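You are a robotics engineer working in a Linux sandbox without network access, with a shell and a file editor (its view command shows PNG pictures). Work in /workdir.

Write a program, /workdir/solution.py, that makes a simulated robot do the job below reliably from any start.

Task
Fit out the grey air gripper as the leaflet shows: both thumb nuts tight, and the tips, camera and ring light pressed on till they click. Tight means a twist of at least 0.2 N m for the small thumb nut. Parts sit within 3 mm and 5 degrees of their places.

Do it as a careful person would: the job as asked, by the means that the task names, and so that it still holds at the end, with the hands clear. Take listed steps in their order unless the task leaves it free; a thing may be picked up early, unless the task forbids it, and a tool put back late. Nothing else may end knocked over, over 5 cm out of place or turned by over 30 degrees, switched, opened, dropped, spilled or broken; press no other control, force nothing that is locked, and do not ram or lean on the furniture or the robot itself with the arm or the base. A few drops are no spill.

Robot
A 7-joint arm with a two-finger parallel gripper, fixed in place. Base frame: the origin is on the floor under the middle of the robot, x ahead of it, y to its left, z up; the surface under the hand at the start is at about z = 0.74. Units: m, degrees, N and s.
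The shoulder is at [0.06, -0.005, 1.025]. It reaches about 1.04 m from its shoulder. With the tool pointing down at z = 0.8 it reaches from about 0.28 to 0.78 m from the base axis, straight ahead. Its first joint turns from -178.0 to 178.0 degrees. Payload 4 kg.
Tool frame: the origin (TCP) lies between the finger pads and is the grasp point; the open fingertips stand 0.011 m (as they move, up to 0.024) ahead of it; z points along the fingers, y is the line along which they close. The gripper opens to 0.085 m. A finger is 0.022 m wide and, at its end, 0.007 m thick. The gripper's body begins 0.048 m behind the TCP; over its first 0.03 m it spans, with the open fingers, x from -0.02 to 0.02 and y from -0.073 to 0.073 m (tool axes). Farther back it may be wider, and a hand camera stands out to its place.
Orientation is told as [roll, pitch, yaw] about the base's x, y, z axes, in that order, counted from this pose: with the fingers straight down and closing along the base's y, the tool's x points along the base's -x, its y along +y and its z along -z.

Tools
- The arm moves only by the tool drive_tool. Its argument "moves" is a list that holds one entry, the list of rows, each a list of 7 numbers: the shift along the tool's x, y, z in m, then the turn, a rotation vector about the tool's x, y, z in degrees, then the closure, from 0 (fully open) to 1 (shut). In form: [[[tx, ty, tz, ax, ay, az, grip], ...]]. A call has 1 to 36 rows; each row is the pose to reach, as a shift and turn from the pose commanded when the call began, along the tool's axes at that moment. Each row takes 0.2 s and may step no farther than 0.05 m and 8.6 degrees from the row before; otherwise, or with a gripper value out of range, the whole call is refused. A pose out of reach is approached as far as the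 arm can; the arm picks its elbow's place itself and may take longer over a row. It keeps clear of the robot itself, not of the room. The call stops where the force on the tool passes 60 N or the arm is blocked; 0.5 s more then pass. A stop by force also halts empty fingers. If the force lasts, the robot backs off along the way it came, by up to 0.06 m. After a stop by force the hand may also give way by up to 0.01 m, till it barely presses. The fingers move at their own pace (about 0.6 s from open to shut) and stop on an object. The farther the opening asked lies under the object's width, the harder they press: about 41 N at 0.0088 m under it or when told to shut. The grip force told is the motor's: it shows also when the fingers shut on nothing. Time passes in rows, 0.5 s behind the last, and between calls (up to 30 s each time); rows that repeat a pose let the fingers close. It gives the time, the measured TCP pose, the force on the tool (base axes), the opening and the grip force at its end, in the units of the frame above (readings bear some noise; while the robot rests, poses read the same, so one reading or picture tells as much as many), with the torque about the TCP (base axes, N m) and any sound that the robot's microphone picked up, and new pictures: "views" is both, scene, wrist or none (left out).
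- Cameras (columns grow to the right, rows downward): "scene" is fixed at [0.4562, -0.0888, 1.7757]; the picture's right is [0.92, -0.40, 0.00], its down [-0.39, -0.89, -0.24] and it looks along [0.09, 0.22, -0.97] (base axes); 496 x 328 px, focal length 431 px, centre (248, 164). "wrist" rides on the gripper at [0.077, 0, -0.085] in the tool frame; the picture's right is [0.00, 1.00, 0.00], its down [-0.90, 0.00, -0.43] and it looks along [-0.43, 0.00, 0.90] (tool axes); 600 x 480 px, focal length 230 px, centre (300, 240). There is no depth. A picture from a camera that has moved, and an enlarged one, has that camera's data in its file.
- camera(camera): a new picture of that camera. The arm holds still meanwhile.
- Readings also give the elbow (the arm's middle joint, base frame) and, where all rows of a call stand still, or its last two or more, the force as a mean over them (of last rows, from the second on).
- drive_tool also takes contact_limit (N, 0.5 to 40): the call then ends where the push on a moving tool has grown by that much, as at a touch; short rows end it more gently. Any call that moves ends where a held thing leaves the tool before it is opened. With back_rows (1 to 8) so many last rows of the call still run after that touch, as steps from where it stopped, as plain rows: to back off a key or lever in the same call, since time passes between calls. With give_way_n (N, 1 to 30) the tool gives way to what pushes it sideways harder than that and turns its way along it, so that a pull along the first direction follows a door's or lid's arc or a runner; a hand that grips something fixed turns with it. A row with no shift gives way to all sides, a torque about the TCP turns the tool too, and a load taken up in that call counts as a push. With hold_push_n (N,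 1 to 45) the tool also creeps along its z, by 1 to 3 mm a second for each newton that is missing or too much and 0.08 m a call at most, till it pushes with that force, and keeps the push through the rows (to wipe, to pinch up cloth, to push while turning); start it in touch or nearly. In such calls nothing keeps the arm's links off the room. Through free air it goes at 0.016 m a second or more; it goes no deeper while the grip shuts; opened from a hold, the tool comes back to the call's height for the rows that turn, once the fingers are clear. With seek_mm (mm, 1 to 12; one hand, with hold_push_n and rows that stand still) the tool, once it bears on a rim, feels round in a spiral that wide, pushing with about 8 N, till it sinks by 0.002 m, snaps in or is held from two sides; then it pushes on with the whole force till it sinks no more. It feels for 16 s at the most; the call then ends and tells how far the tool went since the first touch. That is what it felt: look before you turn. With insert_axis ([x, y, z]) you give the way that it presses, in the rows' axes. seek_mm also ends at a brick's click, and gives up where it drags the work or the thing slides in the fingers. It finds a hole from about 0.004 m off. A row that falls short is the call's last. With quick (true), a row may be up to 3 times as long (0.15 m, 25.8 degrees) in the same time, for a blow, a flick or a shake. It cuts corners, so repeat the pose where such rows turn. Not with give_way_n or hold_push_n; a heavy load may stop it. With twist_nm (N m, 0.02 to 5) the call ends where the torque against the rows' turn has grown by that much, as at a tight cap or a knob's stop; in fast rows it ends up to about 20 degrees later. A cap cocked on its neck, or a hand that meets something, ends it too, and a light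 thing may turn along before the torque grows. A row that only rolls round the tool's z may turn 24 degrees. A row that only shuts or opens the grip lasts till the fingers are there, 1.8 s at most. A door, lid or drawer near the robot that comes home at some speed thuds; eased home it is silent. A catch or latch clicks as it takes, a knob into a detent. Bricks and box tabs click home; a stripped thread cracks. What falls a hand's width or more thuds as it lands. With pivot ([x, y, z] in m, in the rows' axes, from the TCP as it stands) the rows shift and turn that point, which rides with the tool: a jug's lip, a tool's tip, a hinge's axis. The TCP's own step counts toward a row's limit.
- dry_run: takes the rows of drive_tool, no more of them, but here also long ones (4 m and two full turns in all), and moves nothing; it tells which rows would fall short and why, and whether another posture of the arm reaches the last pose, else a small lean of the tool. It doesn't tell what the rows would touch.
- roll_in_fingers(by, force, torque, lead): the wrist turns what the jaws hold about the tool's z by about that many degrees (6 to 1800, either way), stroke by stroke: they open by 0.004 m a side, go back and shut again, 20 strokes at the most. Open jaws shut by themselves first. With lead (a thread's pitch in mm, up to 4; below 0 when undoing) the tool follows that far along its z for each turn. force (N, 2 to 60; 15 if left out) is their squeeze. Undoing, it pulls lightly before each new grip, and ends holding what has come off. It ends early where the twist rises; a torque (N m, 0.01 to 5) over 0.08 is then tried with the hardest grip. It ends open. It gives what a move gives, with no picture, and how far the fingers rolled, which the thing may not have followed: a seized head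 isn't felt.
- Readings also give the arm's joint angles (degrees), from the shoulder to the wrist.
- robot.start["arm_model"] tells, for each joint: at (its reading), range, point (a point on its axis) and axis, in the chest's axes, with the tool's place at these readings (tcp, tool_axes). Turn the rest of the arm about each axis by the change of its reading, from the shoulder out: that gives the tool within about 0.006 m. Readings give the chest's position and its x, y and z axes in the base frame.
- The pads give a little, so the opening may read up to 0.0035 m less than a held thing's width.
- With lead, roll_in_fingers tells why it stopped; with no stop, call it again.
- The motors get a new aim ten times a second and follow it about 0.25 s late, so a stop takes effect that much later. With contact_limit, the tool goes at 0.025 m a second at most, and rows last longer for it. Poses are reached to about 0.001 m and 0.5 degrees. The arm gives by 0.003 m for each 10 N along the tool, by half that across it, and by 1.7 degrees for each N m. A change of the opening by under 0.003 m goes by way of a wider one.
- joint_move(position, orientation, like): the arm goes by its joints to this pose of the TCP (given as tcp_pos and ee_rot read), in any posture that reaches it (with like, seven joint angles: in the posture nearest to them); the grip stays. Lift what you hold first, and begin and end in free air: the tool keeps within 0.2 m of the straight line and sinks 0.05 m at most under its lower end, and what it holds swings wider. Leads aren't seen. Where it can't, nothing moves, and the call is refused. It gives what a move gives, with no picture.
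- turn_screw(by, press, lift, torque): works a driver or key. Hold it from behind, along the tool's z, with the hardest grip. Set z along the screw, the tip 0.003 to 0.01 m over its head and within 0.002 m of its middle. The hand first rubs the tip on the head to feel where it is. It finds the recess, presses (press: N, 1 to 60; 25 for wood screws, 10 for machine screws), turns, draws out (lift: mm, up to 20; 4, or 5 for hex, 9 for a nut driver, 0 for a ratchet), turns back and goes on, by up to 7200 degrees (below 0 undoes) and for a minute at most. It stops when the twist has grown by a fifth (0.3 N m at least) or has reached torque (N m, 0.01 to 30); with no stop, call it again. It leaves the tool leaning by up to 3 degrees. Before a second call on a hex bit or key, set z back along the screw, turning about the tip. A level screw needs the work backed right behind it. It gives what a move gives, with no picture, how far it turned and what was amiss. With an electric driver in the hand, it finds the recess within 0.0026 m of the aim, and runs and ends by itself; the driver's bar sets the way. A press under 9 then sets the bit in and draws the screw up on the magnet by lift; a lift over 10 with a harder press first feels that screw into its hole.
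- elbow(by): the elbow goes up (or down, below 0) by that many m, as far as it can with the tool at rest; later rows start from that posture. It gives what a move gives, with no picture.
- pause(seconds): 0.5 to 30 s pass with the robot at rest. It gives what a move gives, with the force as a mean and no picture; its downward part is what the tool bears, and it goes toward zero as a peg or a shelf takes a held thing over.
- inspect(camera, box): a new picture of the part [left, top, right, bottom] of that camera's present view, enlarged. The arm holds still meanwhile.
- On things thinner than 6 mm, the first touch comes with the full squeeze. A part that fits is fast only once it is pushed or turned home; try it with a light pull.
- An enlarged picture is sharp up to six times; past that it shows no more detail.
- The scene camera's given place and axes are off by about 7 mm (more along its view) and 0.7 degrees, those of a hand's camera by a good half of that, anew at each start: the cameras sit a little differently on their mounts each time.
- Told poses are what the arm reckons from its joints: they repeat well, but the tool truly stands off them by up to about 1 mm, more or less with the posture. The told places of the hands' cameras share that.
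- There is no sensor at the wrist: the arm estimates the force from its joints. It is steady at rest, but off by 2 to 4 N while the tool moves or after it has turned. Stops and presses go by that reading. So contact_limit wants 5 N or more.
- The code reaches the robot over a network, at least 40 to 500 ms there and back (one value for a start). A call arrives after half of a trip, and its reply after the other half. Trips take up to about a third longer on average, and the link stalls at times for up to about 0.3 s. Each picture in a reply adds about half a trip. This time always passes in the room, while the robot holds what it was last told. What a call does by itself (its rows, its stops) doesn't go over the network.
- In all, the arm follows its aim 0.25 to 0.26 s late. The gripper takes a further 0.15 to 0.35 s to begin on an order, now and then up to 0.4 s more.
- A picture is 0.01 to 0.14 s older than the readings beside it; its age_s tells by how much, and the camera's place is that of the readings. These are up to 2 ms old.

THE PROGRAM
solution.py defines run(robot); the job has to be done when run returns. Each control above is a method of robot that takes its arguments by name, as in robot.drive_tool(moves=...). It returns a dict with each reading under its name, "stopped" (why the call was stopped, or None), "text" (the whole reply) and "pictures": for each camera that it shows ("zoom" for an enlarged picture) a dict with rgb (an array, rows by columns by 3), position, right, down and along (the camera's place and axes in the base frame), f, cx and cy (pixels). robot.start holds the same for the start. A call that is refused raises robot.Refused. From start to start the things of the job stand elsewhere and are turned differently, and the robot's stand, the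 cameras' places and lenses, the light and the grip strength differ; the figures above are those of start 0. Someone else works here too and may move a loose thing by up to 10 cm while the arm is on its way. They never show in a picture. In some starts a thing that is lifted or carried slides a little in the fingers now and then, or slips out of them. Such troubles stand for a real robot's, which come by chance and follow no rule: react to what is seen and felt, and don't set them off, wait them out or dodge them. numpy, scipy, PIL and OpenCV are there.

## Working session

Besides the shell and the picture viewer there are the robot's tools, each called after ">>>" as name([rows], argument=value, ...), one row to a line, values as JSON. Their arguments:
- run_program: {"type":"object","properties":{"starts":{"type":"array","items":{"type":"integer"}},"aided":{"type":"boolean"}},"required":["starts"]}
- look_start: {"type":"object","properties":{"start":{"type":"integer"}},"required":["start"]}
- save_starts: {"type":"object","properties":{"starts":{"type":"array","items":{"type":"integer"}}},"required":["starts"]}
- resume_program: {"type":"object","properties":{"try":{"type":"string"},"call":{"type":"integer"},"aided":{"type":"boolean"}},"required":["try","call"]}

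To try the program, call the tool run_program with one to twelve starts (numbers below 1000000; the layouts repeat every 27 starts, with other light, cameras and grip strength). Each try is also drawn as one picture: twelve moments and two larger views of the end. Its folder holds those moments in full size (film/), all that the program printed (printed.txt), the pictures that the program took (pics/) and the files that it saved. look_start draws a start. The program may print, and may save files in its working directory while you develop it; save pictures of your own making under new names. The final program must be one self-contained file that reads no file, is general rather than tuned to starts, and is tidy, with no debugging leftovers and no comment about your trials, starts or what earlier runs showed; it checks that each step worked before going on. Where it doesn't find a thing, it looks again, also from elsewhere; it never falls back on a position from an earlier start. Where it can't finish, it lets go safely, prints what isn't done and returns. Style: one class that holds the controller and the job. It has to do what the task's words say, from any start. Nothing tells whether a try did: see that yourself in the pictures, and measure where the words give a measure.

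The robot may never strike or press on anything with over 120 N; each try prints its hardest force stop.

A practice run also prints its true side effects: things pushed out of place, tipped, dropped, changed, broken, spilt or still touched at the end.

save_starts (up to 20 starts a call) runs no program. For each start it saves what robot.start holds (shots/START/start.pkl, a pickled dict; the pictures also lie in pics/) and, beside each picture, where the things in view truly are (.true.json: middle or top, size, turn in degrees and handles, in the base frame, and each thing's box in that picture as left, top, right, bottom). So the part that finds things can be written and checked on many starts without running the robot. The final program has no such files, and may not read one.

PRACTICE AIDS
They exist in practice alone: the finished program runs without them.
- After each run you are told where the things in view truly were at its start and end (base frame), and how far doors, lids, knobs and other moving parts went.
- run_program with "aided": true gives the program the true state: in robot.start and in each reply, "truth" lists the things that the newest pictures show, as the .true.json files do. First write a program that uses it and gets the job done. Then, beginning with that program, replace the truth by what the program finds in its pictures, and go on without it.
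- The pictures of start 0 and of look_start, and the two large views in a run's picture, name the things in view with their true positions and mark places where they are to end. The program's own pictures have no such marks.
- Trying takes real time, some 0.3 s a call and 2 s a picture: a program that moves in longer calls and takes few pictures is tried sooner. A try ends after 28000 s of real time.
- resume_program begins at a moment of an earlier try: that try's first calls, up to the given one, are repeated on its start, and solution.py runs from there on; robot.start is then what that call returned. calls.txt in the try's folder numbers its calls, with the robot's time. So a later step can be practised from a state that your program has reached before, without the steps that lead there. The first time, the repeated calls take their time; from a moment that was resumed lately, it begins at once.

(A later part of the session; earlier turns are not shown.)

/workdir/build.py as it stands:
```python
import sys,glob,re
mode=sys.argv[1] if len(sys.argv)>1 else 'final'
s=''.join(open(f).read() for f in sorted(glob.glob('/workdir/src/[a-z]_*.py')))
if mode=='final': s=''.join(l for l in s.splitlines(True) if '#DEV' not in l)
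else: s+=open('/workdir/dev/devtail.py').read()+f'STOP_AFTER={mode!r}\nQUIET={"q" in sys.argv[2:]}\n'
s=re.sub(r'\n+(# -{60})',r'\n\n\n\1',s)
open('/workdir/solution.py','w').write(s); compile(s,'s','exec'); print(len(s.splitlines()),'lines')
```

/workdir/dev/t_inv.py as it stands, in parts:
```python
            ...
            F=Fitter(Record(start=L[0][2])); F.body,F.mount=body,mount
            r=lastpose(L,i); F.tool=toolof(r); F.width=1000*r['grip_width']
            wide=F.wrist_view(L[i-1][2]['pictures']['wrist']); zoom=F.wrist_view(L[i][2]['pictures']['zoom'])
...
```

```bash
cd /workdir/dev; export OMP_NUM_THREADS=1 OPENBLAS_NUM_THREADS=1; sed -i "s/r=lastpose(L,i);/r=next(L[k][2] for k in range(i,0,-1) if 'tcp_pos' in L[k][2]);/" t_inv.py
python t_inv.py 0 > /tmp/i0.txt 2>&1 & python t_inv.py 1 > /tmp/i1.txt 2>&1; wait; cat /tmp/i0.txt /tmp/i1.txt
```

```text
  part [ 717.36 -156.81  740.  ] [ 0.    0.   -1.05] 0.81 (0.92, 0.96)
  rival [ 717.36 -156.81  740.  ] [ 0.    0.   -0.54] 0.81
  part [446.23  34.61 740.  ] [ 0.    0.   -0.69] 0.84 (0.95, 0.97)
  rival [446.23  34.62 740.  ] [ 0.    0.   -0.64] 0.85
  part [ 784.56 -291.63  740.  ] [0.   0.   3.63] 0.64 (0.92, 0.84)
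  rival [ 778.27 -295.96  747.5 ] [-28.29  86.74  28.29] 0.96
  part [ 749.37 -362.01  747.5 ] [ 79.61  61.97 -79.61] 0.94 (0.85, 0.87)
  rival [ 749.36 -362.01  747.5 ] [ 79.59  61.98 -79.59] 0.94
  part [ 601.43 -339.71  747.5 ] [ 92.18  50.98 -92.18] 0.84 (0.81, 0.92)
  rival [ 601.42 -339.7   747.5 ] [ 92.18  50.98 -92.18] 0.84
  part [ 600.87 -340.39  740.  ] [ 0.    0.   -0.26] 0.83 (0.95, 0.96)
  rival [ 600.87 -340.39  740.  ] [ 0.    0.   -0.26] 0.83
042 204 [(320, [0], [0], 0), (337, [0], [0], 0), (356, [89], [0], 90), (374, [89], [90], 90), (390, [89], [90], 90), (408, [0], [0], 0)]
  part [656.37 190.23 740.  ] [0.   0.   1.26] 0.78 (0.95, 0.95)
  rival [656.37 190.24 740.  ] [0.   0.   1.64] 0.78
  part [ 717.75 -388.05  740.  ] [ 0.    0.   -0.23] 0.77 (0.92, 0.96)
  rival [ 717.75 -388.05  740.  ] [0.   0.   0.26] 0.77
042 214 [(310, [0], [0], 0), (329, [0], [0], 0)]
  part [713.83 -39.92 740.  ] [0.   0.   0.47] 0.87 (0.93, 0.96)
  rival [713.83 -39.92 740.  ] [0.   0.   0.47] 0.87
  part [ 618.94 -194.    740.  ] [0.  0.  0.5] 0.77 (0.95, 0.94)
  rival [ 618.94 -194.    740.  ] [0.  0.  0.5] 0.77
042 216 [(215, [0], [0], 0), (234, [0], [0], 0)]
  part [545.77  76.15 740.  ] [ 0.    0.   -0.27] 0.96 (0.95, 0.95)
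  part [529.54 235.22 740.  ] [ 0.    0.   -0.42] 0.87 (0.95, 0.96)
  rival [529.54 235.23 740.  ] [ 0.    0.   -2.15] 0.88
042 218 [(223, [0], [0], 0), (242, [0], [0], 0)]
042 220 []
  part [552.79  52.09 740.  ] [ 0.    0.   -0.14] 0.94 (0.87, 1.0)
  part [ 560.74 -101.02  740.  ] [ 0.    0.   -1.38] 0.95 (0.92, 0.94)
  part [737.35 310.87 740.  ] [0.   0.   0.49] 0.88 (0.94, 0.96)
  rival [737.34 310.87 740.  ] [0.   0.   1.29] 0.89
042 222 [(180, [0], [0], 0), (196, [0], [0], 0), (216, [0], [0], 0)]
  part [ 673.57 -167.8   740.  ] [0.   0.   0.16] 0.95 (0.93, 0.97)
  part [381.96   2.35 740.  ] [0.   0.   0.88] 0.99 (0.94, 0.97)
043 219 [(144, [0], [0], 0), (163, [0], [0], 0)]
  part [666.69  -4.92 740.  ] [ 0.    0.   -0.24] 0.90 (0.94, 0.98)
  rival [666.69  -4.92 740.  ] [ 0.    0.   -0.24] 0.90
  part [457.81 280.2  740.  ] [0.  0.  0.2] 0.96 (0.93, 0.97)
043 224 [(290, [0], [0], 0), (309, [0], [0], 0)]
  part [655.28 224.5  740.  ] [0.   0.   0.05] 0.94 (0.93, 0.97)
  part [ 776.2  -209.22  740.  ] [ 0.    0.   -0.36] 0.69 (0.92, 0.96)
  rival [ 776.2  -209.22  740.  ] [ 0.    0.   -0.36] 0.69
043 226 [(136, [0], [0], 0), (155, [0], [0], 0)]
  part [551.76 141.78 740.  ] [ 0.   0.  -0.3] 0.82 (0.95, 0.94)
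  rival [551.76 141.77 740.  ] [0.   0.   1.19] 0.84
  part [575.29 224.51 740.  ] [ 0.    0.   -1.63] 0.86 (0.94, 0.96)
  rival [575.3  224.51 740.  ] [ 0.    0.   -0.83] 0.86
  part [ 742.96 -308.15  740.  ] [0.   0.   0.94] 0.92 (0.92, 0.96)
  rival [ 742.96 -308.15  740.  ] [0.   0.   0.94] 0.92
043 228 [(296, [0], [0], 0), (312, [0], [0], 0), (331, [0], [0], 0)]
  part [619.77  34.74 740.  ] [0.   0.   0.91] 0.93 (0.91, 0.96)
  part [522.3  248.59 740.  ] [ 0.    0.   -0.34] 0.97 (0.94, 0.97)
043 230 [(212, [0], [0], 0), (231, [0], [0], 0)]
  part [646.84 236.68 740.  ] [ 0.    0.   -0.01] 0.94 (0.94, 0.99)
  part [577.9  -73.08 740.  ] [0.   0.   0.43] 0.93 (0.95, 0.97)
043 232 [(136, [0], [0], 0), (155, [0], [0], 0)]
  part [631.74   8.56 747.5 ] [ 73.57  66.42 -73.57] 0.98 (0.78, 1.0)
  rival [631.74   8.56 747.5 ] [ 73.57  66.41 -73.57] 0.98
  part [ 613.09 -383.12  740.  ] [0.   0.   0.45] 0.75 (0.96, 0.96)
  rival [ 613.09 -383.12  740.  ] [0.   0.   0.34] 0.75
  part [545.57 182.86 765.3 ] [  0.46 180.    -0.  ] 1.00 (0.84, 0.98)
  rival [545.57 182.86 765.3 ] [  0.46 180.    -0.  ] 1.00
  part [567.68  99.61 765.3 ] [ -0.99 180.     0.  ] 1.00 (0.83, 0.98)
  rival [567.68  99.61 765.3 ] [ -0.99 180.     0.  ] 1.00
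  part [567.64 101.31 765.3 ] [ -1.97 179.99   0.  ] 1.00 (0.84, 0.98)
  rival [567.64 101.31 765.3 ] [ -1.97 179.99   0.  ] 1.00
  part [567.85 102.74 765.3 ] [  0.41 180.    -0.  ] 1.00 (0.84, 0.99)
  rival [567.85 102.74 765.3 ] [  0.41 180.    -0.  ] 1.00
  part [567.67 102.51 765.3 ] [  0.65 180.    -0.  ] 1.00 (0.84, 0.98)
  rival [567.67 102.51 765.3 ] [  0.65 180.    -0.  ] 1.00
  part [594.3  119.33 747.5 ] [ 62.42  73.41 -62.42] 0.96 (0.77, 0.81)
  rival [594.3  119.33 747.5 ] [ 62.42  73.41 -62.42] 0.96
  part [600.22 100.45 747.5 ] [-76.93  64.    76.93] 0.99 (0.79, 1.0)
  rival [600.22 100.44 747.5 ] [-76.92  64.01  76.92] 0.99
  part [600.42  99.7  740.  ] [0.  0.  0.2] 0.90 (0.93, 0.98)
  rival [600.42  99.7  740.  ] [0.  0.  0.2] 0.90
045 234 [(281, [90], [90], 90), (298, [0], [0], 0), (316, [180], [180], 180), (339, [180], [180], 180), (361, [180], [180], 180), (386, [180], [180], 180), (389, [180], [180], 180), (416, [90], [90], 90), (433, [90], [90], 90), (452, [0], [0], 0)]
045 236 []
  part [ 423.58 -110.53  740.  ] [ 0.    0.   -0.18] 0.95 (0.94, 0.97)
  part [ 466.94 -104.25  740.  ] [ 0.    0.   -0.63] 0.86 (0.95, 0.95)
  rival [ 466.94 -104.24  740.  ] [ 0.    0.   -0.51] 0.86
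  part [442.95 226.   740.  ] [0.   0.   0.02] 0.92 (0.97, 0.98)
  rival [442.95 226.   740.  ] [0.   0.   0.02] 0.92
  part [487.21 176.45 740.  ] [ 0.    0.   -0.72] 0.91 (0.95, 0.95)
  rival [487.21 176.45 740.  ] [ 0.    0.   -0.72] 0.91
045 238 [(211, [0], [0], 0), (228, [0], [0], 0), (247, [0], [0], 0), (265, [0], [0], 0)]
  part [ 219.26 -682.11  740.  ] [ 0.    0.   -5.99] 0.94 (0.95, 0.88)
  part [ 207.85 -690.03  740.  ] [ 0.    0.   -1.31] 1.00 (0.88, 0.99)
  part [ 207.78 -689.74  740.  ] [0.   0.   0.54] 0.98 (0.9, 1.0)
  part [  46.72 -573.4   740.  ] [ 0.    0.   -0.31] 0.84 (0.94, 0.96)
  rival [  46.72 -573.4   740.  ] [ 0.    0.   -0.31] 0.84
  part [ 120.87 -556.12  740.  ] [ 0.    0.   -0.62] 0.94 (0.93, 0.98)
  part [  30.33 -410.4   740.  ] [ 0.    0.   -0.17] 0.87 (0.92, 0.96)
  rival [  30.33 -410.4   740.  ] [ 0.    0.   -0.17] 0.87
  part [  36.5  -429.91  740.  ] [0.   0.   0.88] 0.85 (0.96, 0.97)
  rival [  36.5  -429.91  740.  ] [0.   0.   0.88] 0.85
045 240 [(21, [0], [0], 0), (31, [0], [0], 0), (35, [0], [0], 0), (283, [0], [0], 0), (341, [0], [0], 0), (360, [0], [0], 0), (378, [0], [0], 0)]
  part [454.1  -77.44 740.  ] [0.   0.   1.43] 0.88 (0.95, 0.96)
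  rival [454.1  -77.44 740.  ] [ 0.    0.   -1.12] 0.88
  part [ 633.39 -212.82  740.  ] [0.   0.   0.72] 0.80 (0.95, 0.95)
  rival [ 633.39 -212.82  740.  ] [0.   0.   0.32] 0.81
  part [650.25  88.66 747.5 ] [ 111.73   27.68 -111.73] 1.00 (0.79, 1.0)
  rival [650.25  88.66 747.5 ] [ 111.73   27.68 -111.73] 1.00
  part [651.39  88.72 747.5 ] [ 111.77   27.63 -111.77] 0.99 (0.8, 0.84)
  rival [651.39  88.72 747.5 ] [ 111.77   27.63 -111.77] 0.99
  part [400.53 241.71 747.5 ] [-94.23  48.94  94.23] 0.94 (0.82, 1.0)
  rival [400.53 241.71 747.5 ] [-94.23  48.94  94.23] 0.94
  part [400.83 241.3  740.  ] [ 0.    0.   -0.12] 0.88 (0.93, 0.96)
  rival [400.83 241.3  740.  ] [ 0.    0.   -0.12] 0.88
045 242 [(200, [0], [0], 0), (218, [0], [0], 0), (255, [89], [90], 90), (260, [89], [90], 90), (277, [89], [90], 90), (294, [0], [0], 0)]
045 244 []
  part [ 219.9  -681.92  740.  ] [0.  0.  2.4] 0.95 (0.94, 0.9)
  part [ 207.87 -690.08  740.  ] [ 0.    0.   -1.25] 1.00 (0.86, 1.0)
  part [ 207.9  -690.18  740.  ] [0.   0.   0.63] 0.98 (0.87, 1.0)
  part [ 164.76 -763.16  747.5 ] [-61.6   73.86  61.6 ] 0.70 (0.79, 0.9)
  rival [ 164.76 -763.16  747.5 ] [-61.6   73.86  61.6 ] 0.70
  part [ 165.03 -763.03  747.5 ] [-62.18  73.54  62.18] 0.69 (0.8, 0.92)
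  rival [ 165.04 -763.04  747.5 ] [-62.23  73.51  62.23] 0.70
  part [ 164.96 -762.88  747.5 ] [-61.02  74.19  61.02] 0.69 (0.8, 0.88)
  rival [ 164.96 -762.88  747.5 ] [-61.01  74.19  61.01] 0.70
  part [  46.81 -573.29  740.  ] [0.   0.   0.94] 0.93 (0.92, 0.97)
  part [ 276.63 -758.59  747.5 ] [ 62.45  73.39 -62.45] 0.96 (0.79, 0.89)
  rival [ 276.62 -758.6   747.5 ] [ 62.44  73.4  -62.44] 0.97
  part [ 306.61 -491.71  747.5 ] [-19.35  88.48  19.35] 0.91 (0.81, 0.96)
  rival [ 306.59 -491.72  747.5 ] [-19.34  88.48  19.34] 0.91
  part [ 309.31 -490.23  740.  ] [ 0.    0.   -0.39] 0.96 (0.94, 0.99)
042 213 [(21, [0], [0], 0), (31, [0], [0], 0), (35, [0], [0], 0), (290, [111], [90], 90), (294, [111], [90], 90), (297, [111], [90], 90), (314, [0], [0], 0), (333, [89], [90], 90), (351, [89], [90], 90), (367, [0], [0], 0)]
  part [454.06 -76.8  740.  ] [ 0.    0.   -0.17] 0.95 (0.92, 0.98)
  part [ 633.86 -212.3   740.  ] [0.   0.   0.62] 0.88 (0.92, 0.98)
  rival [ 633.86 -212.3   740.  ] [0.   0.   0.12] 0.88
  part [ 632.99 -213.01  740.  ] [0.   0.   0.17] 0.89 (0.92, 0.99)
  rival [ 632.99 -213.01  740.  ] [ 0.    0.   -0.55] 0.89
042 215 [(342, [0], [0], 0), (361, [0], [0], 0), (379, [0], [0], 0)]
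  part [492.61 131.34 740.  ] [0.   0.   0.69] 0.95 (0.93, 0.97)
  part [456.91 -72.68 740.  ] [0.   0.   1.03] 0.78 (0.91, 0.96)
  rival [456.9  -72.68 740.  ] [0.   0.   0.44] 0.78
042 217 [(339, [0], [0], 0), (358, [0], [0], 0)]
  part [ 673.74 -167.46  740.  ] [ 0.    0.   -0.45] 0.94 (0.91, 0.98)
  part [748.14 -71.79 747.5 ] [-68.22  69.96  68.22] 0.98 (0.81, 1.0)
  rival [748.14 -71.8  747.5 ] [-68.22  69.96  68.22] 0.98
  part [754.48 -20.   747.5 ] [-69.46  69.17  69.46] 0.98 (0.83, 0.87)
  rival [754.48 -20.   747.5 ] [-69.46  69.17  69.46] 0.98
  part [600.44 100.52 747.5 ] [-76.8  64.1  76.8] 0.98 (0.81, 1.0)
  rival [600.44 100.52 747.5 ] [-76.8  64.1  76.8] 0.98
  part [636.56 108.43 747.5 ] [ 48.61  80.16 -48.61] 0.93 (0.82, 0.94)
  rival [636.56 108.43 747.5 ] [ 48.61  80.16 -48.61] 0.93
  part [585.28  95.98 747.5 ] [ 77.47  63.6  -77.47] 0.93 (0.83, 0.98)
  rival [585.28  95.98 747.5 ] [ 77.47  63.6  -77.47] 0.93
  part [599.75 100.79 747.5 ] [-77.3   63.73  77.3 ] 0.91 (0.81, 0.94)
  rival [599.75 100.78 747.5 ] [-77.29  63.73  77.29] 0.92
  part [600.51 100.93 740.  ] [ 0.    0.   -0.12] 0.97 (0.92, 0.98)
  part [599.7   51.83 747.5 ] [ 77.98  63.22 -77.98] 0.99 (0.81, 0.81)
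  rival [599.7   51.82 747.5 ] [ 77.97  63.22 -77.97] 0.99
  part [600.76 100.39 747.5 ] [-76.93  64.    76.93] 0.98 (0.81, 1.0)
  rival [600.76 100.4  747.5 ] [-76.93  64.    76.93] 0.99
  part [600.57 100.95 740.  ] [0.   0.   0.27] 0.95 (0.92, 0.98)
  part [382.16   2.28 740.  ] [ 0.    0.   -0.12] 0.97 (0.9, 0.97)
042 219 [(297, [0], [0], 0), (314, [89], [90], 90), (331, [89], [90], 90), (347, [89], [90], 90), (369, [90], [90], 90), (385, [90], [90], 90), (402, [90], [90], 90), (419, [0], [0], 0), (437, [89], [90], 90), (453, [89], [90], 90), (473, [0], [0], 0), (493, [0], [0], 0)]
  part [ 653.58 -119.11  740.  ] [ 0.   0.  -0.1] 0.85 (0.94, 0.95)
  rival [ 653.58 -119.11  740.  ] [ 0.   0.  -0.6] 0.85
  part [595.82 289.46 740.  ] [ 0.    0.   -0.25] 0.75 (0.93, 0.94)
  rival [595.82 289.46 740.  ] [ 0.    0.   -0.72] 0.75
042 221 [(251, [0], [0], 0), (307, [0], [0], 0)]
  part [549.6  -16.12 740.  ] [0.   0.   0.64] 0.99 (0.92, 0.98)
  part [445.67 -48.35 740.  ] [0.  0.  1.1] 0.96 (0.94, 0.98)
  part [446.9  -71.34 747.5 ] [ 53.2   78.13 -53.2 ] 0.92 (0.8, 0.96)
  rival [446.89 -71.34 747.5 ] [ 53.2   78.13 -53.2 ] 0.92
  part [458.78  35.27 747.5 ] [ 58.58  75.48 -58.58] 0.97 (0.84, 0.84)
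  rival [458.78  35.27 747.5 ] [ 58.58  75.48 -58.58] 0.97
  part [449.83 119.51 747.5 ] [-81.43  60.53  81.43] 1.00 (0.82, 1.0)
  rival [449.83 119.51 747.5 ] [-81.43  60.53  81.43] 1.00
042 223 [(296, [0], [0], 0), (313, [0], [0], 0), (333, [89], [90], 90), (353, [89], [90], 90), (369, [89], [90], 90)]
  part [442.53  65.95 740.  ] [0.   0.   0.76] 0.99 (0.94, 0.99)
  part [747.3 415.2 740. ] [ 0.    0.   -0.59] 0.88 (0.91, 0.95)
  rival [747.3 415.2 740. ] [ 0.    0.   -0.59] 0.88
043 220 [(153, [0], [0], 0), (172, [0], [0], 0)]
  part [539.63 -11.26 740.  ] [ 0.    0.   -0.04] 0.98 (0.95, 0.98)
  part [630.4  276.19 740.  ] [0.  0.  0.8] 0.89 (0.93, 0.98)
  rival [630.4  276.19 740.  ] [0.   0.   0.57] 0.89
043 225 [(135, [0], [0], 0), (154, [0], [0], 0)]
  part [ 542.17 -114.52  740.  ] [ 0.    0.   -0.12] 0.92 (0.95, 0.97)
  rival [ 542.17 -114.52  740.  ] [ 0.    0.   -0.12] 0.92
  part [ 480.66 -289.53  740.  ] [0.   0.   0.51] 0.94 (0.97, 0.97)
043 227 [(201, [0], [0], 0), (221, [0], [0], 0)]
  part [657.81 -80.19 740.  ] [ 0.    0.   -0.27] 0.81 (0.91, 0.97)
  rival [657.81 -80.19 740.  ] [ 0.    0.   -0.27] 0.81
  part [ 583.53 -142.23  740.  ] [0.   0.   0.36] 0.87 (0.94, 0.98)
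  rival [ 583.53 -142.23  740.  ] [0.   0.   0.36] 0.87
043 229 [(166, [0], [0], 0), (185, [0], [0], 0)]
  part [ 717.92 -156.76  740.  ] [ 0.    0.   -0.15] 0.88 (0.95, 0.96)
  rival [ 717.92 -156.75  740.  ] [ 0.   0.  -0.1] 0.89
  part [447.33  35.27 740.  ] [0.   0.   0.61] 0.94 (0.95, 0.95)
043 231 [(143, [0], [0], 0), (162, [0], [0], 0)]
  part [ 582.49 -382.58  740.  ] [0.   0.   0.97] 0.88 (0.91, 0.98)
  rival [ 582.49 -382.58  740.  ] [0.   0.   0.97] 0.88
  part [ 201.46 -611.52  740.  ] [0.  0.  0.6] 0.86 (0.95, 0.96)
  rival [ 201.46 -611.52  740.  ] [0.  0.  0.6] 0.86
043 233 [(212, [0], [0], 0), (231, [0], [0], 0)]
  part [619.98  -8.46 740.  ] [0.   0.   1.67] 0.84 (0.9, 0.97)
  rival [619.98  -8.46 740.  ] [0.   0.   1.67] 0.84
  part [412.07 235.92 740.  ] [0.   0.   0.19] 0.86 (0.96, 0.95)
  rival [412.07 235.92 740.  ] [0.   0.   1.42] 0.88
045 235 [(260, [0], [0], 0), (279, [0], [0], 0)]
  part [543.33 196.62 740.  ] [0.   0.   0.13] 0.85 (0.93, 0.94)
  rival [543.33 196.62 740.  ] [0.   0.   0.26] 0.87
  part [461.48 337.8  740.  ] [0.   0.   0.39] 0.79 (0.91, 0.95)
  rival [461.49 337.81 740.  ] [ 0.    0.   -0.52] 0.80
045 237 [(365, [0], [0], 0), (385, [0], [0], 0)]
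  part [479.08  97.22 740.  ] [ 0.  0. -0.] 0.95 (0.94, 0.98)
  part [551.36 196.32 747.5 ] [-57.89  75.84  57.89] 0.92 (0.84, 0.98)
  rival [551.36 196.31 747.5 ] [-57.89  75.84  57.89] 0.93
  part [560.38 200.49 740.  ] [ 0.    0.   -0.12] 0.86 (0.95, 0.97)
  rival [560.38 200.5  740.  ] [0.   0.   0.44] 0.87
  part [ 669.85 -261.22  740.  ] [0. 0. 1.] 0.83 (0.93, 0.97)
  rival [ 669.85 -261.22  740.  ] [0.  0.  0.3] 0.83
  part [ 620.26 -201.45  747.5 ] [ 66.55  70.99 -66.55] 0.93 (0.81, 0.96)
  rival [ 620.26 -201.44  747.5 ] [ 66.55  70.99 -66.55] 0.94
  part [ 602.26 -198.05  740.  ] [ 0.    0.   -0.47] 0.87 (0.96, 0.97)
  rival [ 602.26 -198.05  740.  ] [ 0.    0.   -1.25] 0.89
  part [537.09 278.48 747.5 ] [ 59.58  74.96 -59.58] 0.99 (0.83, 1.0)
  rival [537.09 278.48 747.5 ] [ 59.59  74.96 -59.59] 0.99
  part [533.71 322.22 747.5 ] [ 126.41    1.91 -126.41] 0.99 (0.83, 0.95)
  rival [533.71 322.22 747.5 ] [ 126.4     1.91 -126.4 ] 0.99
  part [519.05 281.67 747.5 ] [-91.73  51.41  91.73] 0.99 (0.83, 0.95)
  rival [519.05 281.67 747.5 ] [-91.73  51.42  91.73] 0.99
  part [518.3  282.02 740.  ] [0.   0.   0.84] 0.86 (0.95, 0.96)
  rival [518.3  282.02 740.  ] [0.   0.   0.84] 0.86
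045 239 [(273, [0], [0], 0), (290, [89], [90], 90), (306, [0], [0], 0), (324, [0], [0], 0), (341, [89], [90], 90), (357, [0], [0], 0), (377, [89], [90], 90), (396, [89], [90], 90), (413, [89], [90], 90), (430, [0], [0], 0)]
  part [656.29 190.35 740.  ] [0.   0.   1.87] 0.82 (0.94, 0.95)
  rival [656.28 190.35 740.  ] [0.   0.   0.51] 0.83
  part [ 717.07 -387.59  740.  ] [ 0.    0.   -0.13] 0.79 (0.91, 0.96)
  rival [ 717.07 -387.59  740.  ] [ 0.    0.   -0.13] 0.79
  part [ 700.97 -315.45  740.  ] [0.   0.   0.19] 0.74 (0.93, 0.96)
  rival [ 700.97 -315.45  740.  ] [ 0.    0.   -0.32] 0.74
  part [ 648.8 -255.6  740. ] [0.   0.   0.26] 0.75 (0.95, 0.97)
  rival [ 648.8 -255.6  740. ] [0.   0.   0.26] 0.75
045 241 [(272, [0], [0], 0), (291, [0], [0], 0), (309, [0], [0], 0), (325, [0], [0], 0)]
  part [713.34 -40.45 740.  ] [0.   0.   0.81] 0.96 (0.91, 0.97)
  part [ 618.06 -193.82  740.  ] [0.   0.   0.19] 0.79 (0.94, 0.94)
  rival [ 618.05 -193.82  740.  ] [ 0.    0.   -0.56] 0.80
  part [593.5  -26.08 747.5 ] [ 88.72  54.26 -88.72] 0.96 (0.85, 1.0)
  rival [593.5  -26.08 747.5 ] [ 88.72  54.26 -88.72] 0.97
  part [ 487.57 -110.72  740.  ] [ 0.    0.   -1.12] 0.81 (0.92, 0.96)
  rival [ 487.57 -110.72  740.  ] [ 0.    0.   -0.92] 0.82
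045 243 [(278, [0], [0], 0), (297, [0], [0], 0), (318, [89], [90], 90), (335, [0], [0], 0)]
045 245 []
```

```bash
cd /workdir; python build.py full q; rm -rf /tmp/src_046; cp -r src /tmp/src_046; tail -60 solution.py
```

```text
1974 lines
        setbacks = in_a_row = 0
        while not self.finished and self.reply["time"] < TIME_ALLOWED:
            if STOP_AFTER == "survey" and self.surveyed: return  #DEV
            if self.attempt(self.advance):
                in_a_row = 0
                continue
            setbacks, in_a_row = setbacks + 1, in_a_row + 1
            is_clear = any(self.attempt(self.back_off, stuck) for stuck in (False, False, False, True))
            if not is_clear or setbacks == SETBACKS_ALLOWED or in_a_row == SETBACKS_IN_A_ROW:
                break
        undone = [seat.kind.name for seat in self.seats if not seat.fast]
        print("The air gripper is fitted out." if self.finished else "Not done: " + ", ".join(undone or ["last check"]))


def run(robot):
    Fitter(robot).work()


# ---- dev only
import pickle, traceback, time as _time
np.set_printoptions(precision=2, suppress=True, linewidth=200)
_LOG = []
MAX_CALLS = 750
import builtins
_OUT = []
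def print(*a):
    _OUT.append(' '.join(map(str, a)))
    if _OUT[-1].startswith('Setback'): _OUT[-1] += f' @{len(_LOG) - 1}'
    if not _OUT[-1].startswith('[') or not QUIET: builtins.print(_OUT[-1][-600:])
def log(*a):
    t = next((r.get('time') for _, _, r in reversed(_LOG) if isinstance(r, dict) and 'time' in r), 0)
    print(f"[{sum(isinstance(r, dict) for _, _, r in _LOG) - 1} {t:.0f}s]", *[f"{x:.2f}" if isinstance(x, (float, np.floating)) else x for x in a])
def _pack(r):
    r = dict(r)
    r['pictures'] = {k: {**p, 'rgb': cv2.imencode('.png', np.ascontiguousarray(p['rgb']))[1]} for k, p in (r.get('pictures') or {}).items()}
    return r
class _Proxy:
    def __init__(s, r):
        s.r = r; s.start = r.start; s.Refused = r.Refused; _LOG.append(('start', {}, _pack(r.start)))
    def __getattr__(s, n):
        def f(**k):
            if len(_LOG) > MAX_CALLS or _time.process_time() > 900: raise Exception('dev limit')
            try:
                r = getattr(s.r, n)(**k)
            except s.Refused as e:
                _LOG.append((n, k, str(e))); raise
            _LOG.append((n, k, _pack(r)))
            extra = [l[:140] for l in r['text'].split('\n') if l.startswith(('heard', 'out of', 'stopped', 'row')) and 'as much as was asked' not in l and 'snap' not in l and 'rose to' not in l]
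            if extra: log('   !', extra)
            return r
        return f
def run(robot):
    try:
        Fitter(_Proxy(robot)).work()
    except Exception:
        print(traceback.format_exc())
    pickle.dump(_LOG, open('log.pkl', 'wb'))
    open('out.txt', 'w').write('\n'.join(_OUT) + '\n')
STOP_AFTER='full'
QUIET=True
```

>>> run_program(starts=[246,247,248,249,250,251,252,253,254,255,256,257], aided=true)

```text
start 246: the program ran to its end; ended at 684 s after 331 calls; force stops 0; side effects: none; picture: runs/046_start246/film.png
truly, at the start (base frame, m): gripper finger middle [0.569, 0.287, 0.773], turned -144.0 degrees; gripper finger middle [0.499, -0.153, 0.773], turned -76.0 degrees; small thumb nut middle [0.714, 0.067, 0.747], turned -29.0 degrees; rubber tip middle [0.382, 0.002, 0.753], turned 30.0 degrees; small thumb nut middle [0.534, -0.018, 0.747], turned 110.0 degrees; rubber tip middle [0.673, -0.168, 0.753], turned 152.0 degrees; small camera middle [0.498, 0.198, 0.767], turned -115.0 degrees; ring light middle [0.405, -0.11, 0.746], turned 78.0 degrees
truly, at the end (base frame, m): gripper finger middle [0.6, -0.052, 0.868], turned 90.0 degrees; gripper finger middle [0.6, -0.148, 0.868], turned -90.0 degrees; small thumb nut middle [0.6, -0.034, 0.85], turned -50.0 degrees; rubber tip middle [0.6, -0.078, 0.903], turned 32.0 degrees; small thumb nut middle [0.6, -0.166, 0.85], turned 109.0 degrees; rubber tip middle [0.601, -0.123, 0.903], turned 155.0 degrees; small camera middle [0.538, -0.1, 0.823], turned -90.0 degrees; ring light middle [0.538, -0.1, 0.842], turned 75.0 degrees
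Setback: the finger slipped @47
The air gripper is fitted out.

start 247: the program ran to its end; ended at 630 s after 291 calls; force stops 0; side effects: none; picture: runs/046_start247/film.png
truly, at the start (base frame, m): gripper finger middle [0.53, 0.374, 0.773], turned 120.0 degrees; gripper finger middle [0.501, 0.148, 0.773], turned 161.0 degrees; small thumb nut middle [0.703, 0.195, 0.747], turned -110.0 degrees; rubber tip middle [0.747, 0.415, 0.753], turned 81.0 degrees; small thumb nut middle [0.597, -0.199, 0.747], turned 10.0 degrees; rubber tip middle [0.443, 0.066, 0.753], turned 53.0 degrees; small camera middle [0.527, 0.039, 0.767], turned -155.0 degrees; ring light middle [0.67, 0.027, 0.746], turned 122.0 degrees
truly, at the end (base frame, m): gripper finger middle [0.6, 0.052, 0.868], turned -91.0 degrees; gripper finger middle [0.6, 0.149, 0.868], turned 89.0 degrees; small thumb nut middle [0.6, 0.166, 0.85], turned -133.0 degrees; rubber tip middle [0.6, 0.123, 0.903], turned 82.0 degrees; small thumb nut middle [0.6, 0.034, 0.85], turned 18.0 degrees; rubber tip middle [0.6, 0.078, 0.903], turned 22.0 degrees; small camera middle [0.538, 0.1, 0.823], turned -179.0 degrees; ring light middle [0.538, 0.1, 0.842], turned 123.0 degrees; leaflet middle [0.853, 0.053, 0.873], turned -85.0 degrees
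Setback: the fingers missed the rubber tip @204
The air gripper is fitted out.

start 248: the program ran to its end; ended at 682 s after 278 calls; force stops 0; side effects: none; picture: runs/046_start248/film.png
truly, at the start (base frame, m): gripper finger middle [0.79, 0.312, 0.773], turned -4.0 degrees; gripper finger middle [0.643, -0.355, 0.773], turned -38.0 degrees; small thumb nut middle [0.548, 0.061, 0.747], turned -173.0 degrees; rubber tip middle [0.596, 0.289, 0.753], turned 89.0 degrees; small thumb nut middle [0.557, -0.061, 0.747], turned 152.0 degrees; rubber tip middle [0.653, -0.119, 0.753], turned 30.0 degrees; small camera middle [0.631, -0.038, 0.767], turned 67.0 degrees; ring light middle [0.769, -0.171, 0.746], turned -105.0 degrees
truly, at the end (base frame, m): gripper finger middle [0.7, -0.048, 0.868], turned -90.0 degrees; gripper finger middle [0.7, 0.048, 0.868], turned 91.0 degrees; small thumb nut middle [0.7, 0.066, 0.85], turned 161.0 degrees; rubber tip middle [0.701, 0.022, 0.903], turned 91.0 degrees; small thumb nut middle [0.7, -0.066, 0.85], turned 132.0 degrees; rubber tip middle [0.7, -0.022, 0.903], turned 14.0 degrees; small camera middle [0.638, 0.0, 0.823], turned 0.0 degrees; ring light middle [0.638, 0.0, 0.842], turned -103.0 degrees; leaflet middle [0.979, -0.085, 0.873], turned -80.0 degrees
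The air gripper is fitted out.

start 249: the program ran to its end; ended at 625 s after 265 calls; force stops 0; side effects: none; picture: runs/046_start249/film.png
truly, at the start (base frame, m): gripper finger middle [0.48, 0.201, 0.773], turned 118.0 degrees; gripper finger middle [0.731, -0.151, 0.773], turned -71.0 degrees; small thumb nut middle [0.675, 0.4, 0.747], turned -97.0 degrees; rubber tip middle [0.737, 0.31, 0.753], turned 93.0 degrees; small thumb nut middle [0.549, -0.053, 0.747], turned 165.0 degrees; small camera middle [0.652, 0.153, 0.767], turned -131.0 degrees; ring light middle [0.578, -0.246, 0.746], turned 20.0 degrees
truly, at the end (base frame, m): gripper finger middle [0.6, 0.149, 0.868], turned 89.0 degrees; gripper finger middle [0.6, 0.052, 0.868], turned -90.0 degrees; small thumb nut middle [0.6, 0.166, 0.85], turned -178.0 degrees; rubber tip middle [0.6, 0.123, 0.903], turned 92.0 degrees; small thumb nut middle [0.6, 0.034, 0.85], turned 142.0 degrees; rubber tip middle [0.6, 0.078, 0.904], turned -132.0 degrees; small camera middle [0.538, 0.1, 0.823], turned -90.0 degrees; ring light middle [0.538, 0.1, 0.842], turned 20.0 degrees; leaflet middle [0.92, 0.046, 0.873], turned -85.0 degrees
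Setback: the fingers missed the rubber tip @182
The air gripper is fitted out.

start 250: the program ran to its end; ended at 558 s after 228 calls; force stops 0; side effects: none; picture: runs/046_start250/film.png
truly, at the start (base frame, m): gripper finger middle [0.746, 0.137, 0.773], turned -147.0 degrees; gripper finger middle [0.815, -0.181, 0.773], turned -69.0 degrees; small thumb nut middle [0.558, -0.073, 0.747], turned -39.0 degrees; rubber tip middle [0.445, -0.048, 0.753], turned -22.0 degrees; small thumb nut middle [0.574, 0.139, 0.747], turned -6.0 degrees; rubber tip middle [0.549, -0.017, 0.753], turned -33.0 degrees; small camera middle [0.574, 0.229, 0.767], turned -101.0 degrees; ring light middle [0.671, -0.12, 0.746], turned -54.0 degrees
truly, at the end (base frame, m): gripper finger middle [0.65, -0.047, 0.868], turned -90.0 degrees; gripper finger middle [0.65, 0.048, 0.868], turned 91.0 degrees; small thumb nut middle [0.65, -0.066, 0.85], turned -64.0 degrees; rubber tip middle [0.65, 0.022, 0.903], turned 0.0 degrees; small thumb nut middle [0.65, 0.066, 0.85], turned -38.0 degrees; rubber tip middle [0.65, -0.022, 0.903], turned -35.0 degrees; small camera middle [0.588, 0.0, 0.823], turned -91.0 degrees; ring light middle [0.588, 0.0, 0.842], turned -82.0 degrees; leaflet middle [0.966, 0.012, 0.873], turned -89.0 degrees
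Setback: the fingers missed the rubber tip @161
The air gripper is fitted out.

start 251: the program ran to its end; ended at 702 s after 315 calls; force stops 0; side effects: none; picture: runs/046_start251/film.png
truly, at the start (base frame, m): gripper finger middle [0.535, 0.184, 0.773], turned -44.0 degrees; gripper finger middle [0.765, 0.216, 0.773], turned -54.0 degrees; small thumb nut middle [0.663, 0.107, 0.747], turned 56.0 degrees; small thumb nut middle [0.639, 0.273, 0.747], turned -155.0 degrees; rubber tip middle [0.667, -0.006, 0.753], turned 81.0 degrees; small camera middle [0.543, 0.293, 0.767], turned 172.0 degrees; ring light middle [0.567, 0.101, 0.746], turned -134.0 degrees
truly, at the end (base frame, m): gripper finger middle [0.7, 0.152, 0.868], turned -90.0 degrees; gripper finger middle [0.7, 0.248, 0.868], turned 90.0 degrees; small thumb nut middle [0.7, 0.266, 0.85], turned 67.0 degrees; rubber tip middle [0.7, 0.222, 0.903], turned 39.0 degrees; small thumb nut middle [0.7, 0.134, 0.85], turned 143.0 degrees; rubber tip middle [0.7, 0.178, 0.903], turned 109.0 degrees; small camera middle [0.638, 0.2, 0.823], turned 91.0 degrees; ring light middle [0.638, 0.2, 0.842], turned -131.0 degrees; leaflet middle [0.98, 0.06, 0.873], turned -102.0 degrees
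The air gripper is fitted out.

start 252: the program ran to its end; ended at 679 s after 281 calls; force stops 0; side effects: none; picture: runs/046_start252/film.png
truly, at the start (base frame, m): gripper finger middle [0.612, 0.321, 0.773], turned 11.0 degrees; gripper finger middle [0.597, -0.222, 0.773], turned -61.0 degrees; small thumb nut middle [0.515, 0.037, 0.747], turned 45.0 degrees; rubber tip middle [0.63, 0.276, 0.753], turned 40.0 degrees; small thumb nut middle [0.513, 0.154, 0.747], turned -27.0 degrees; rubber tip middle [0.539, -0.011, 0.753], turned -171.0 degrees; small camera middle [0.58, 0.125, 0.767], turned -168.0 degrees; ring light middle [0.477, -0.292, 0.746], turned -16.0 degrees
truly, at the end (base frame, m): gripper finger middle [0.65, 0.098, 0.868], turned 90.0 degrees; gripper finger middle [0.65, 0.002, 0.868], turned -91.0 degrees; small thumb nut middle [0.65, -0.016, 0.85], turned 5.0 degrees; rubber tip middle [0.65, 0.072, 0.903], turned 40.0 degrees; small thumb nut middle [0.65, 0.116, 0.85], turned -47.0 degrees; rubber tip middle [0.65, 0.028, 0.903], turned -172.0 degrees; small camera middle [0.588, 0.05, 0.823], turned -180.0 degrees; ring light middle [0.588, 0.05, 0.842], turned -18.0 degrees; leaflet middle [0.875, 0.084, 0.873], turned -74.0 degrees
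The air gripper is fitted out.

start 253: the program ran to its end; ended at 628 s after 237 calls; force stops 0; side effects: none; picture: runs/046_start253/film.png
truly, at the start (base frame, m): gripper finger middle [0.593, 0.041, 0.773], turned -11.0 degrees; gripper finger middle [0.674, -0.024, 0.773], turned 105.0 degrees; small thumb nut middle [0.75, 0.294, 0.747], turned -66.0 degrees; rubber tip middle [0.655, 0.224, 0.753], turned -74.0 degrees; small thumb nut middle [0.629, 0.148, 0.747], turned 31.0 degrees; rubber tip middle [0.776, -0.209, 0.753], turned -103.0 degrees; small camera middle [0.535, 0.187, 0.767], turned -62.0 degrees; ring light middle [0.469, -0.09, 0.746], turned -46.0 degrees
truly, at the end (base frame, m): gripper finger middle [0.7, 0.052, 0.868], turned -90.0 degrees; gripper finger middle [0.7, 0.149, 0.868], turned 91.0 degrees; small thumb nut middle [0.7, 0.034, 0.85], turned -89.0 degrees; rubber tip middle [0.7, 0.123, 0.903], turned -74.0 degrees; small thumb nut middle [0.7, 0.166, 0.85], turned 3.0 degrees; rubber tip middle [0.7, 0.078, 0.903], turned -103.0 degrees; small camera middle [0.638, 0.1, 0.823], turned 0.0 degrees; ring light middle [0.638, 0.1, 0.842], turned -44.0 degrees; leaflet middle [0.967, -0.024, 0.873], turned -106.0 degrees
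The air gripper is fitted out.

start 254: the program ran to its end; ended at 648 s after 227 calls; force stops 0; side effects: none; picture: runs/046_start254/film.png
truly, at the start (base frame, m): gripper finger middle [0.665, -0.254, 0.773], turned -67.0 degrees; gripper finger middle [0.54, -0.336, 0.773], turned -48.0 degrees; small thumb nut middle [0.561, 0.061, 0.747], turned -178.0 degrees; small thumb nut middle [0.567, -0.483, 0.747], turned 141.0 degrees; rubber tip middle [0.481, -0.29, 0.753], turned 127.0 degrees; small camera middle [0.663, -0.094, 0.767], turned 51.0 degrees; ring light middle [0.364, -0.181, 0.746], turned 79.0 degrees
truly, at the end (base frame, m): gripper finger middle [0.6, -0.247, 0.868], turned -90.0 degrees; gripper finger middle [0.6, -0.152, 0.868], turned 90.0 degrees; small thumb nut middle [0.6, -0.134, 0.85], turned 155.0 degrees; rubber tip middle [0.6, -0.178, 0.903], turned -142.0 degrees; small thumb nut middle [0.6, -0.266, 0.85], turned 149.0 degrees; rubber tip middle [0.6, -0.221, 0.903], turned 128.0 degrees; small camera middle [0.538, -0.2, 0.823], turned 180.0 degrees; ring light middle [0.538, -0.2, 0.842], turned 77.0 degrees; leaflet middle [0.871, -0.311, 0.873], turned -73.0 degrees
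The air gripper is fitted out.

start 255: the program ran to its end; ended at 750 s after 311 calls; force stops 0; side effects: none; picture: runs/046_start255/film.png
truly, at the start (base frame, m): gripper finger middle [0.506, 0.064, 0.773], turned 77.0 degrees; gripper finger middle [0.671, -0.272, 0.773], turned -50.0 degrees; small thumb nut middle [0.64, 0.115, 0.747], turned 160.0 degrees; rubber tip middle [0.551, 0.142, 0.753], turned 66.0 degrees; rubber tip middle [0.742, -0.307, 0.753], turned -69.0 degrees; small camera middle [0.51, 0.246, 0.767], turned 23.0 degrees; ring light middle [0.656, -0.157, 0.746], turned -154.0 degrees
truly, at the end (base frame, m): gripper finger middle [0.7, 0.048, 0.868], turned 90.0 degrees; gripper finger middle [0.7, -0.047, 0.868], turned -90.0 degrees; small thumb nut middle [0.7, 0.066, 0.85], turned 140.0 degrees; rubber tip middle [0.7, 0.022, 0.903], turned -156.0 degrees; small thumb nut middle [0.7, -0.066, 0.85], turned -57.0 degrees; rubber tip middle [0.7, -0.021, 0.903], turned -83.0 degrees; small camera middle [0.638, 0.0, 0.823], turned 0.0 degrees; ring light middle [0.638, 0.0, 0.842], turned -153.0 degrees; leaflet middle [0.956, -0.088, 0.873], turned -87.0 degrees
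Setback: the rubber tip slipped @190
Setback: the camera slipped @265
The air gripper is fitted out.

start 256: the program ran to its end; ended at 598 s after 280 calls; force stops 0; side effects: none; picture: runs/046_start256/film.png
truly, at the start (base frame, m): gripper finger middle [0.748, 0.217, 0.773], turned -25.0 degrees; gripper finger middle [0.448, 0.08, 0.773], turned 112.0 degrees; small thumb nut middle [0.62, 0.338, 0.747], turned -132.0 degrees; rubber tip middle [0.658, -0.08, 0.753], turned 124.0 degrees; small thumb nut middle [0.664, -0.3, 0.747], turned 104.0 degrees; rubber tip middle [0.583, -0.142, 0.753], turned -65.0 degrees; small camera middle [0.59, 0.141, 0.767], turned -64.0 degrees; ring light middle [0.72, -0.117, 0.746], turned 152.0 degrees
truly, at the end (base frame, m): gripper finger middle [0.65, 0.002, 0.868], turned -90.0 degrees; gripper finger middle [0.65, 0.098, 0.868], turned 90.0 degrees; small thumb nut middle [0.65, 0.116, 0.85], turned -179.0 degrees; rubber tip middle [0.65, 0.028, 0.903], turned 123.0 degrees; small thumb nut middle [0.65, -0.016, 0.85], turned 97.0 degrees; rubber tip middle [0.65, 0.072, 0.903], turned -63.0 degrees; small camera middle [0.588, 0.05, 0.823], turned 0.0 degrees; ring light middle [0.588, 0.05, 0.842], turned 159.0 degrees; leaflet middle [0.93, -0.081, 0.873], turned -103.0 degrees
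Setback: the fingers missed the thumb nut @61
Setback: the thumb nut slipped @153
The air gripper is fitted out.

start 257: the program ran to its end; ended at 596 s after 274 calls; force stops 0; side effects: none; picture: runs/046_start257/film.png
truly, at the start (base frame, m): gripper finger middle [0.464, 0.252, 0.773], turned 123.0 degrees; gripper finger middle [0.545, 0.188, 0.773], turned 159.0 degrees; small thumb nut middle [0.538, 0.128, 0.747], turned -18.0 degrees; rubber tip middle [0.523, 0.249, 0.753], turned 114.0 degrees; small thumb nut middle [0.696, 0.034, 0.747], turned -28.0 degrees; rubber tip middle [0.62, 0.035, 0.753], turned -95.0 degrees; small camera middle [0.636, 0.402, 0.767], turned -75.0 degrees; ring light middle [0.448, -0.109, 0.746], turned 161.0 degrees
truly, at the end (base frame, m): gripper finger middle [0.65, 0.199, 0.868], turned 90.0 degrees; gripper finger middle [0.65, 0.102, 0.868], turned -90.0 degrees; small thumb nut middle [0.65, 0.084, 0.85], turned -12.0 degrees; rubber tip middle [0.65, 0.173, 0.903], turned 114.0 degrees; small thumb nut middle [0.65, 0.216, 0.85], turned -51.0 degrees; rubber tip middle [0.65, 0.128, 0.903], turned -96.0 degrees; small camera middle [0.588, 0.15, 0.823], turned -180.0 degrees; ring light middle [0.588, 0.15, 0.842], turned 159.0 degrees; leaflet middle [0.931, 0.11, 0.873], turned -90.0 degrees
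The air gripper is fitted out.
```

```bash
cd /workdir; grep -h "  roll \|  thumb " runs/046_start*/out.txt | cut -c1-220
```

```text
[17 24s]   thumb nut [534.4  -16.57 740.  ] [0.   0.   0.65] (0.86, 0.91)
[17 24s]   thumb nut [713.31  66.84 740.  ] [ 0.    0.   -1.28] (0.91, 0.93)
[139 332s]   roll False ['fingers rolled: 50.0']
[173 371s]   thumb [np.float64(0.2802096250354488), np.float64(0.26614055974578527)]
[211 515s]   roll False ['fingers rolled: 50.0']
[246 555s]   thumb [np.float64(0.2732163753072594), np.float64(0.2622828771629035)]
[17 22s]   thumb nut [702.69 195.14 740.  ] [ 0.    0.   -3.03] (0.94, 0.99)
[17 22s]   thumb nut [ 595.91 -197.52  740.  ] [ 0.    0.   -0.91] (0.93, 0.94)
[84 242s]   roll False ['fingers rolled: 50.0']
[120 282s]   thumb [np.float64(0.26589316845932237), np.float64(0.256313759530316)]
[158 437s]   roll False ['fingers rolled: 50.0']
[190 475s]   thumb [np.float64(0.2378079185864857), np.float64(0.27345946676197097)]
[17 28s]   thumb nut [549.32  61.11 740.  ] [0.   0.   1.09] (0.95, 0.95)
[17 28s]   thumb nut [558.63 -61.26 740.  ] [ 0.    0.   -1.19] (0.93, 0.96)
[101 282s]   roll True ['fingers rolled: 1.0', 'stopped: the twist at the wrist rose to the torque asked for']
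[140 450s]   roll True ['fingers rolled: 50.0']
[175 495s]   thumb [np.float64(0.2716800530088414), np.float64(0.23606151125810682)]
[17 22s]   thumb nut [549.16 -52.39 740.  ] [ 0.    0.   -0.05] (0.87, 0.96)
[17 22s]   thumb nut [675.41 403.01 745.63] [  41.61   29.61 -102.99] (0.81, 0.93)
[84 230s]   roll True ['fingers rolled: 17.0', 'stopped: the twist at the wrist rose to the torque asked for']
[125 388s]   roll True ['fingers rolled: 1.0', 'stopped: the twist at the wrist rose to the torque asked for']
[17 23s]   thumb nut [558.52 -72.79 740.  ] [0.   0.   1.45] (0.91, 0.94)
[17 23s]   thumb nut [574.43 139.22 740.  ] [ 0.   0.  -0.3] (0.89, 0.88)
[85 240s]   roll True ['fingers rolled: 11.0', 'stopped: the twist at the wrist rose to the torque asked for']
[124 397s]   roll True ['fingers rolled: 17.0', 'stopped: the twist at the wrist rose to the torque asked for']
[17 24s]   thumb nut [639.18 273.03 740.  ] [ 0.    0.   -0.92] (0.95, 0.94)
[17 24s]   thumb nut [663.85 106.69 740.  ] [0.  0.  0.3] (0.87, 0.89)
[121 306s]   roll False ['fingers rolled: 50.0']
[158 351s]   thumb [np.float64(0.25111597272160097), np.float64(0.28102343583758316)]
[196 521s]   roll False ['fingers rolled: 50.0']
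[229 563s]   thumb [np.float64(0.24735703173382367), np.float64(0.2118995472385626)]
[17 28s]   thumb nut [516.38  37.27 740.  ] [0.   0.   0.68] (0.84, 1.0)
[17 28s]   thumb nut [514.88 154.58 740.  ] [ 0.    0.   -6.86] (0.91, 0.91)
[85 271s]   roll False ['fingers rolled: 50.0']
[118 317s]   thumb [np.float64(0.2854423424253533), np.float64(0.2702486328391954)]
[156 473s]   roll False ['fingers rolled: 50.0']
[185 514s]   thumb [np.float64(0.28196026890278036), np.float64(0.1478771971103117)]
[17 28s]   thumb nut [628.87 149.62 740.  ] [0.   0.   0.54] (0.92, 0.94)
[17 28s]   thumb nut [748.9  295.01 740.  ] [0.  0.  1.9] (0.89, 0.9)
[86 275s]   roll True ['fingers rolled: 1.0', 'stopped: the twist at the wrist rose to the torque asked for']
[126 441s]   roll True ['fingers rolled: 1.0', 'stopped: the twist at the wrist rose to the torque asked for']
[17 29s]   thumb nut [561.3   60.99 740.  ] [ 0.    0.   -0.34] (0.92, 0.94)
[17 29s]   thumb nut [ 566.5  -483.27  740.  ] [0.   0.   0.64] (0.86, 0.79)
[86 276s]   roll True ['fingers rolled: 2.0', 'stopped: the twist at the wrist rose to the torque asked for']
[125 443s]   roll True ['fingers rolled: 11.0', 'stopped: the twist at the wrist rose to the torque asked for']
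[17 26s]   thumb nut [641.45 115.49 740.  ] [0.   0.   5.95] (0.86, 0.95)
[17 26s]   thumb nut [745.22  72.99 740.  ] [ 0.    0.   -0.95] (0.92, 0.93)
[100 306s]   roll True ['fingers rolled: 17.0', 'stopped: the twist at the wrist rose to the torque asked for']
[140 465s]   roll True ['fingers rolled: 50.0']
[175 510s]   thumb [np.float64(0.2730034411113383), np.float64(0.24066400614106653)]
[17 24s]   thumb nut [618.8  337.79 740.  ] [ 0.    0.   -0.04] (0.87, 0.91)
[17 24s]   thumb nut [ 663.97 -294.19  740.  ] [ 0.    0.   -0.11] (0.88, 0.76)
[101 253s]   roll True ['fingers rolled: 50.0']
[135 290s]   thumb [np.float64(0.23325972338371317), np.float64(0.2712064668458977)]
[193 469s]   roll True ['fingers rolled: 1.0', 'stopped: the twist at the wrist rose to the torque asked for']
[17 22s]   thumb nut [698.2  34.  740. ] [ 0.    0.   -0.24] (0.92, 0.94)
[17 22s]   thumb nut [539.41 127.28 740.  ] [ 0.    0.   -0.82] (0.92, 0.99)
[86 242s]   roll True ['fingers rolled: 50.0']
[120 281s]   thumb [np.float64(0.27694525578122414), np.float64(0.24938062539002367)]
[157 434s]   roll True ['fingers rolled: 50.0']
[189 470s]   thumb [np.float64(0.24044000755311198), np.float64(0.2750790207213236)]
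```

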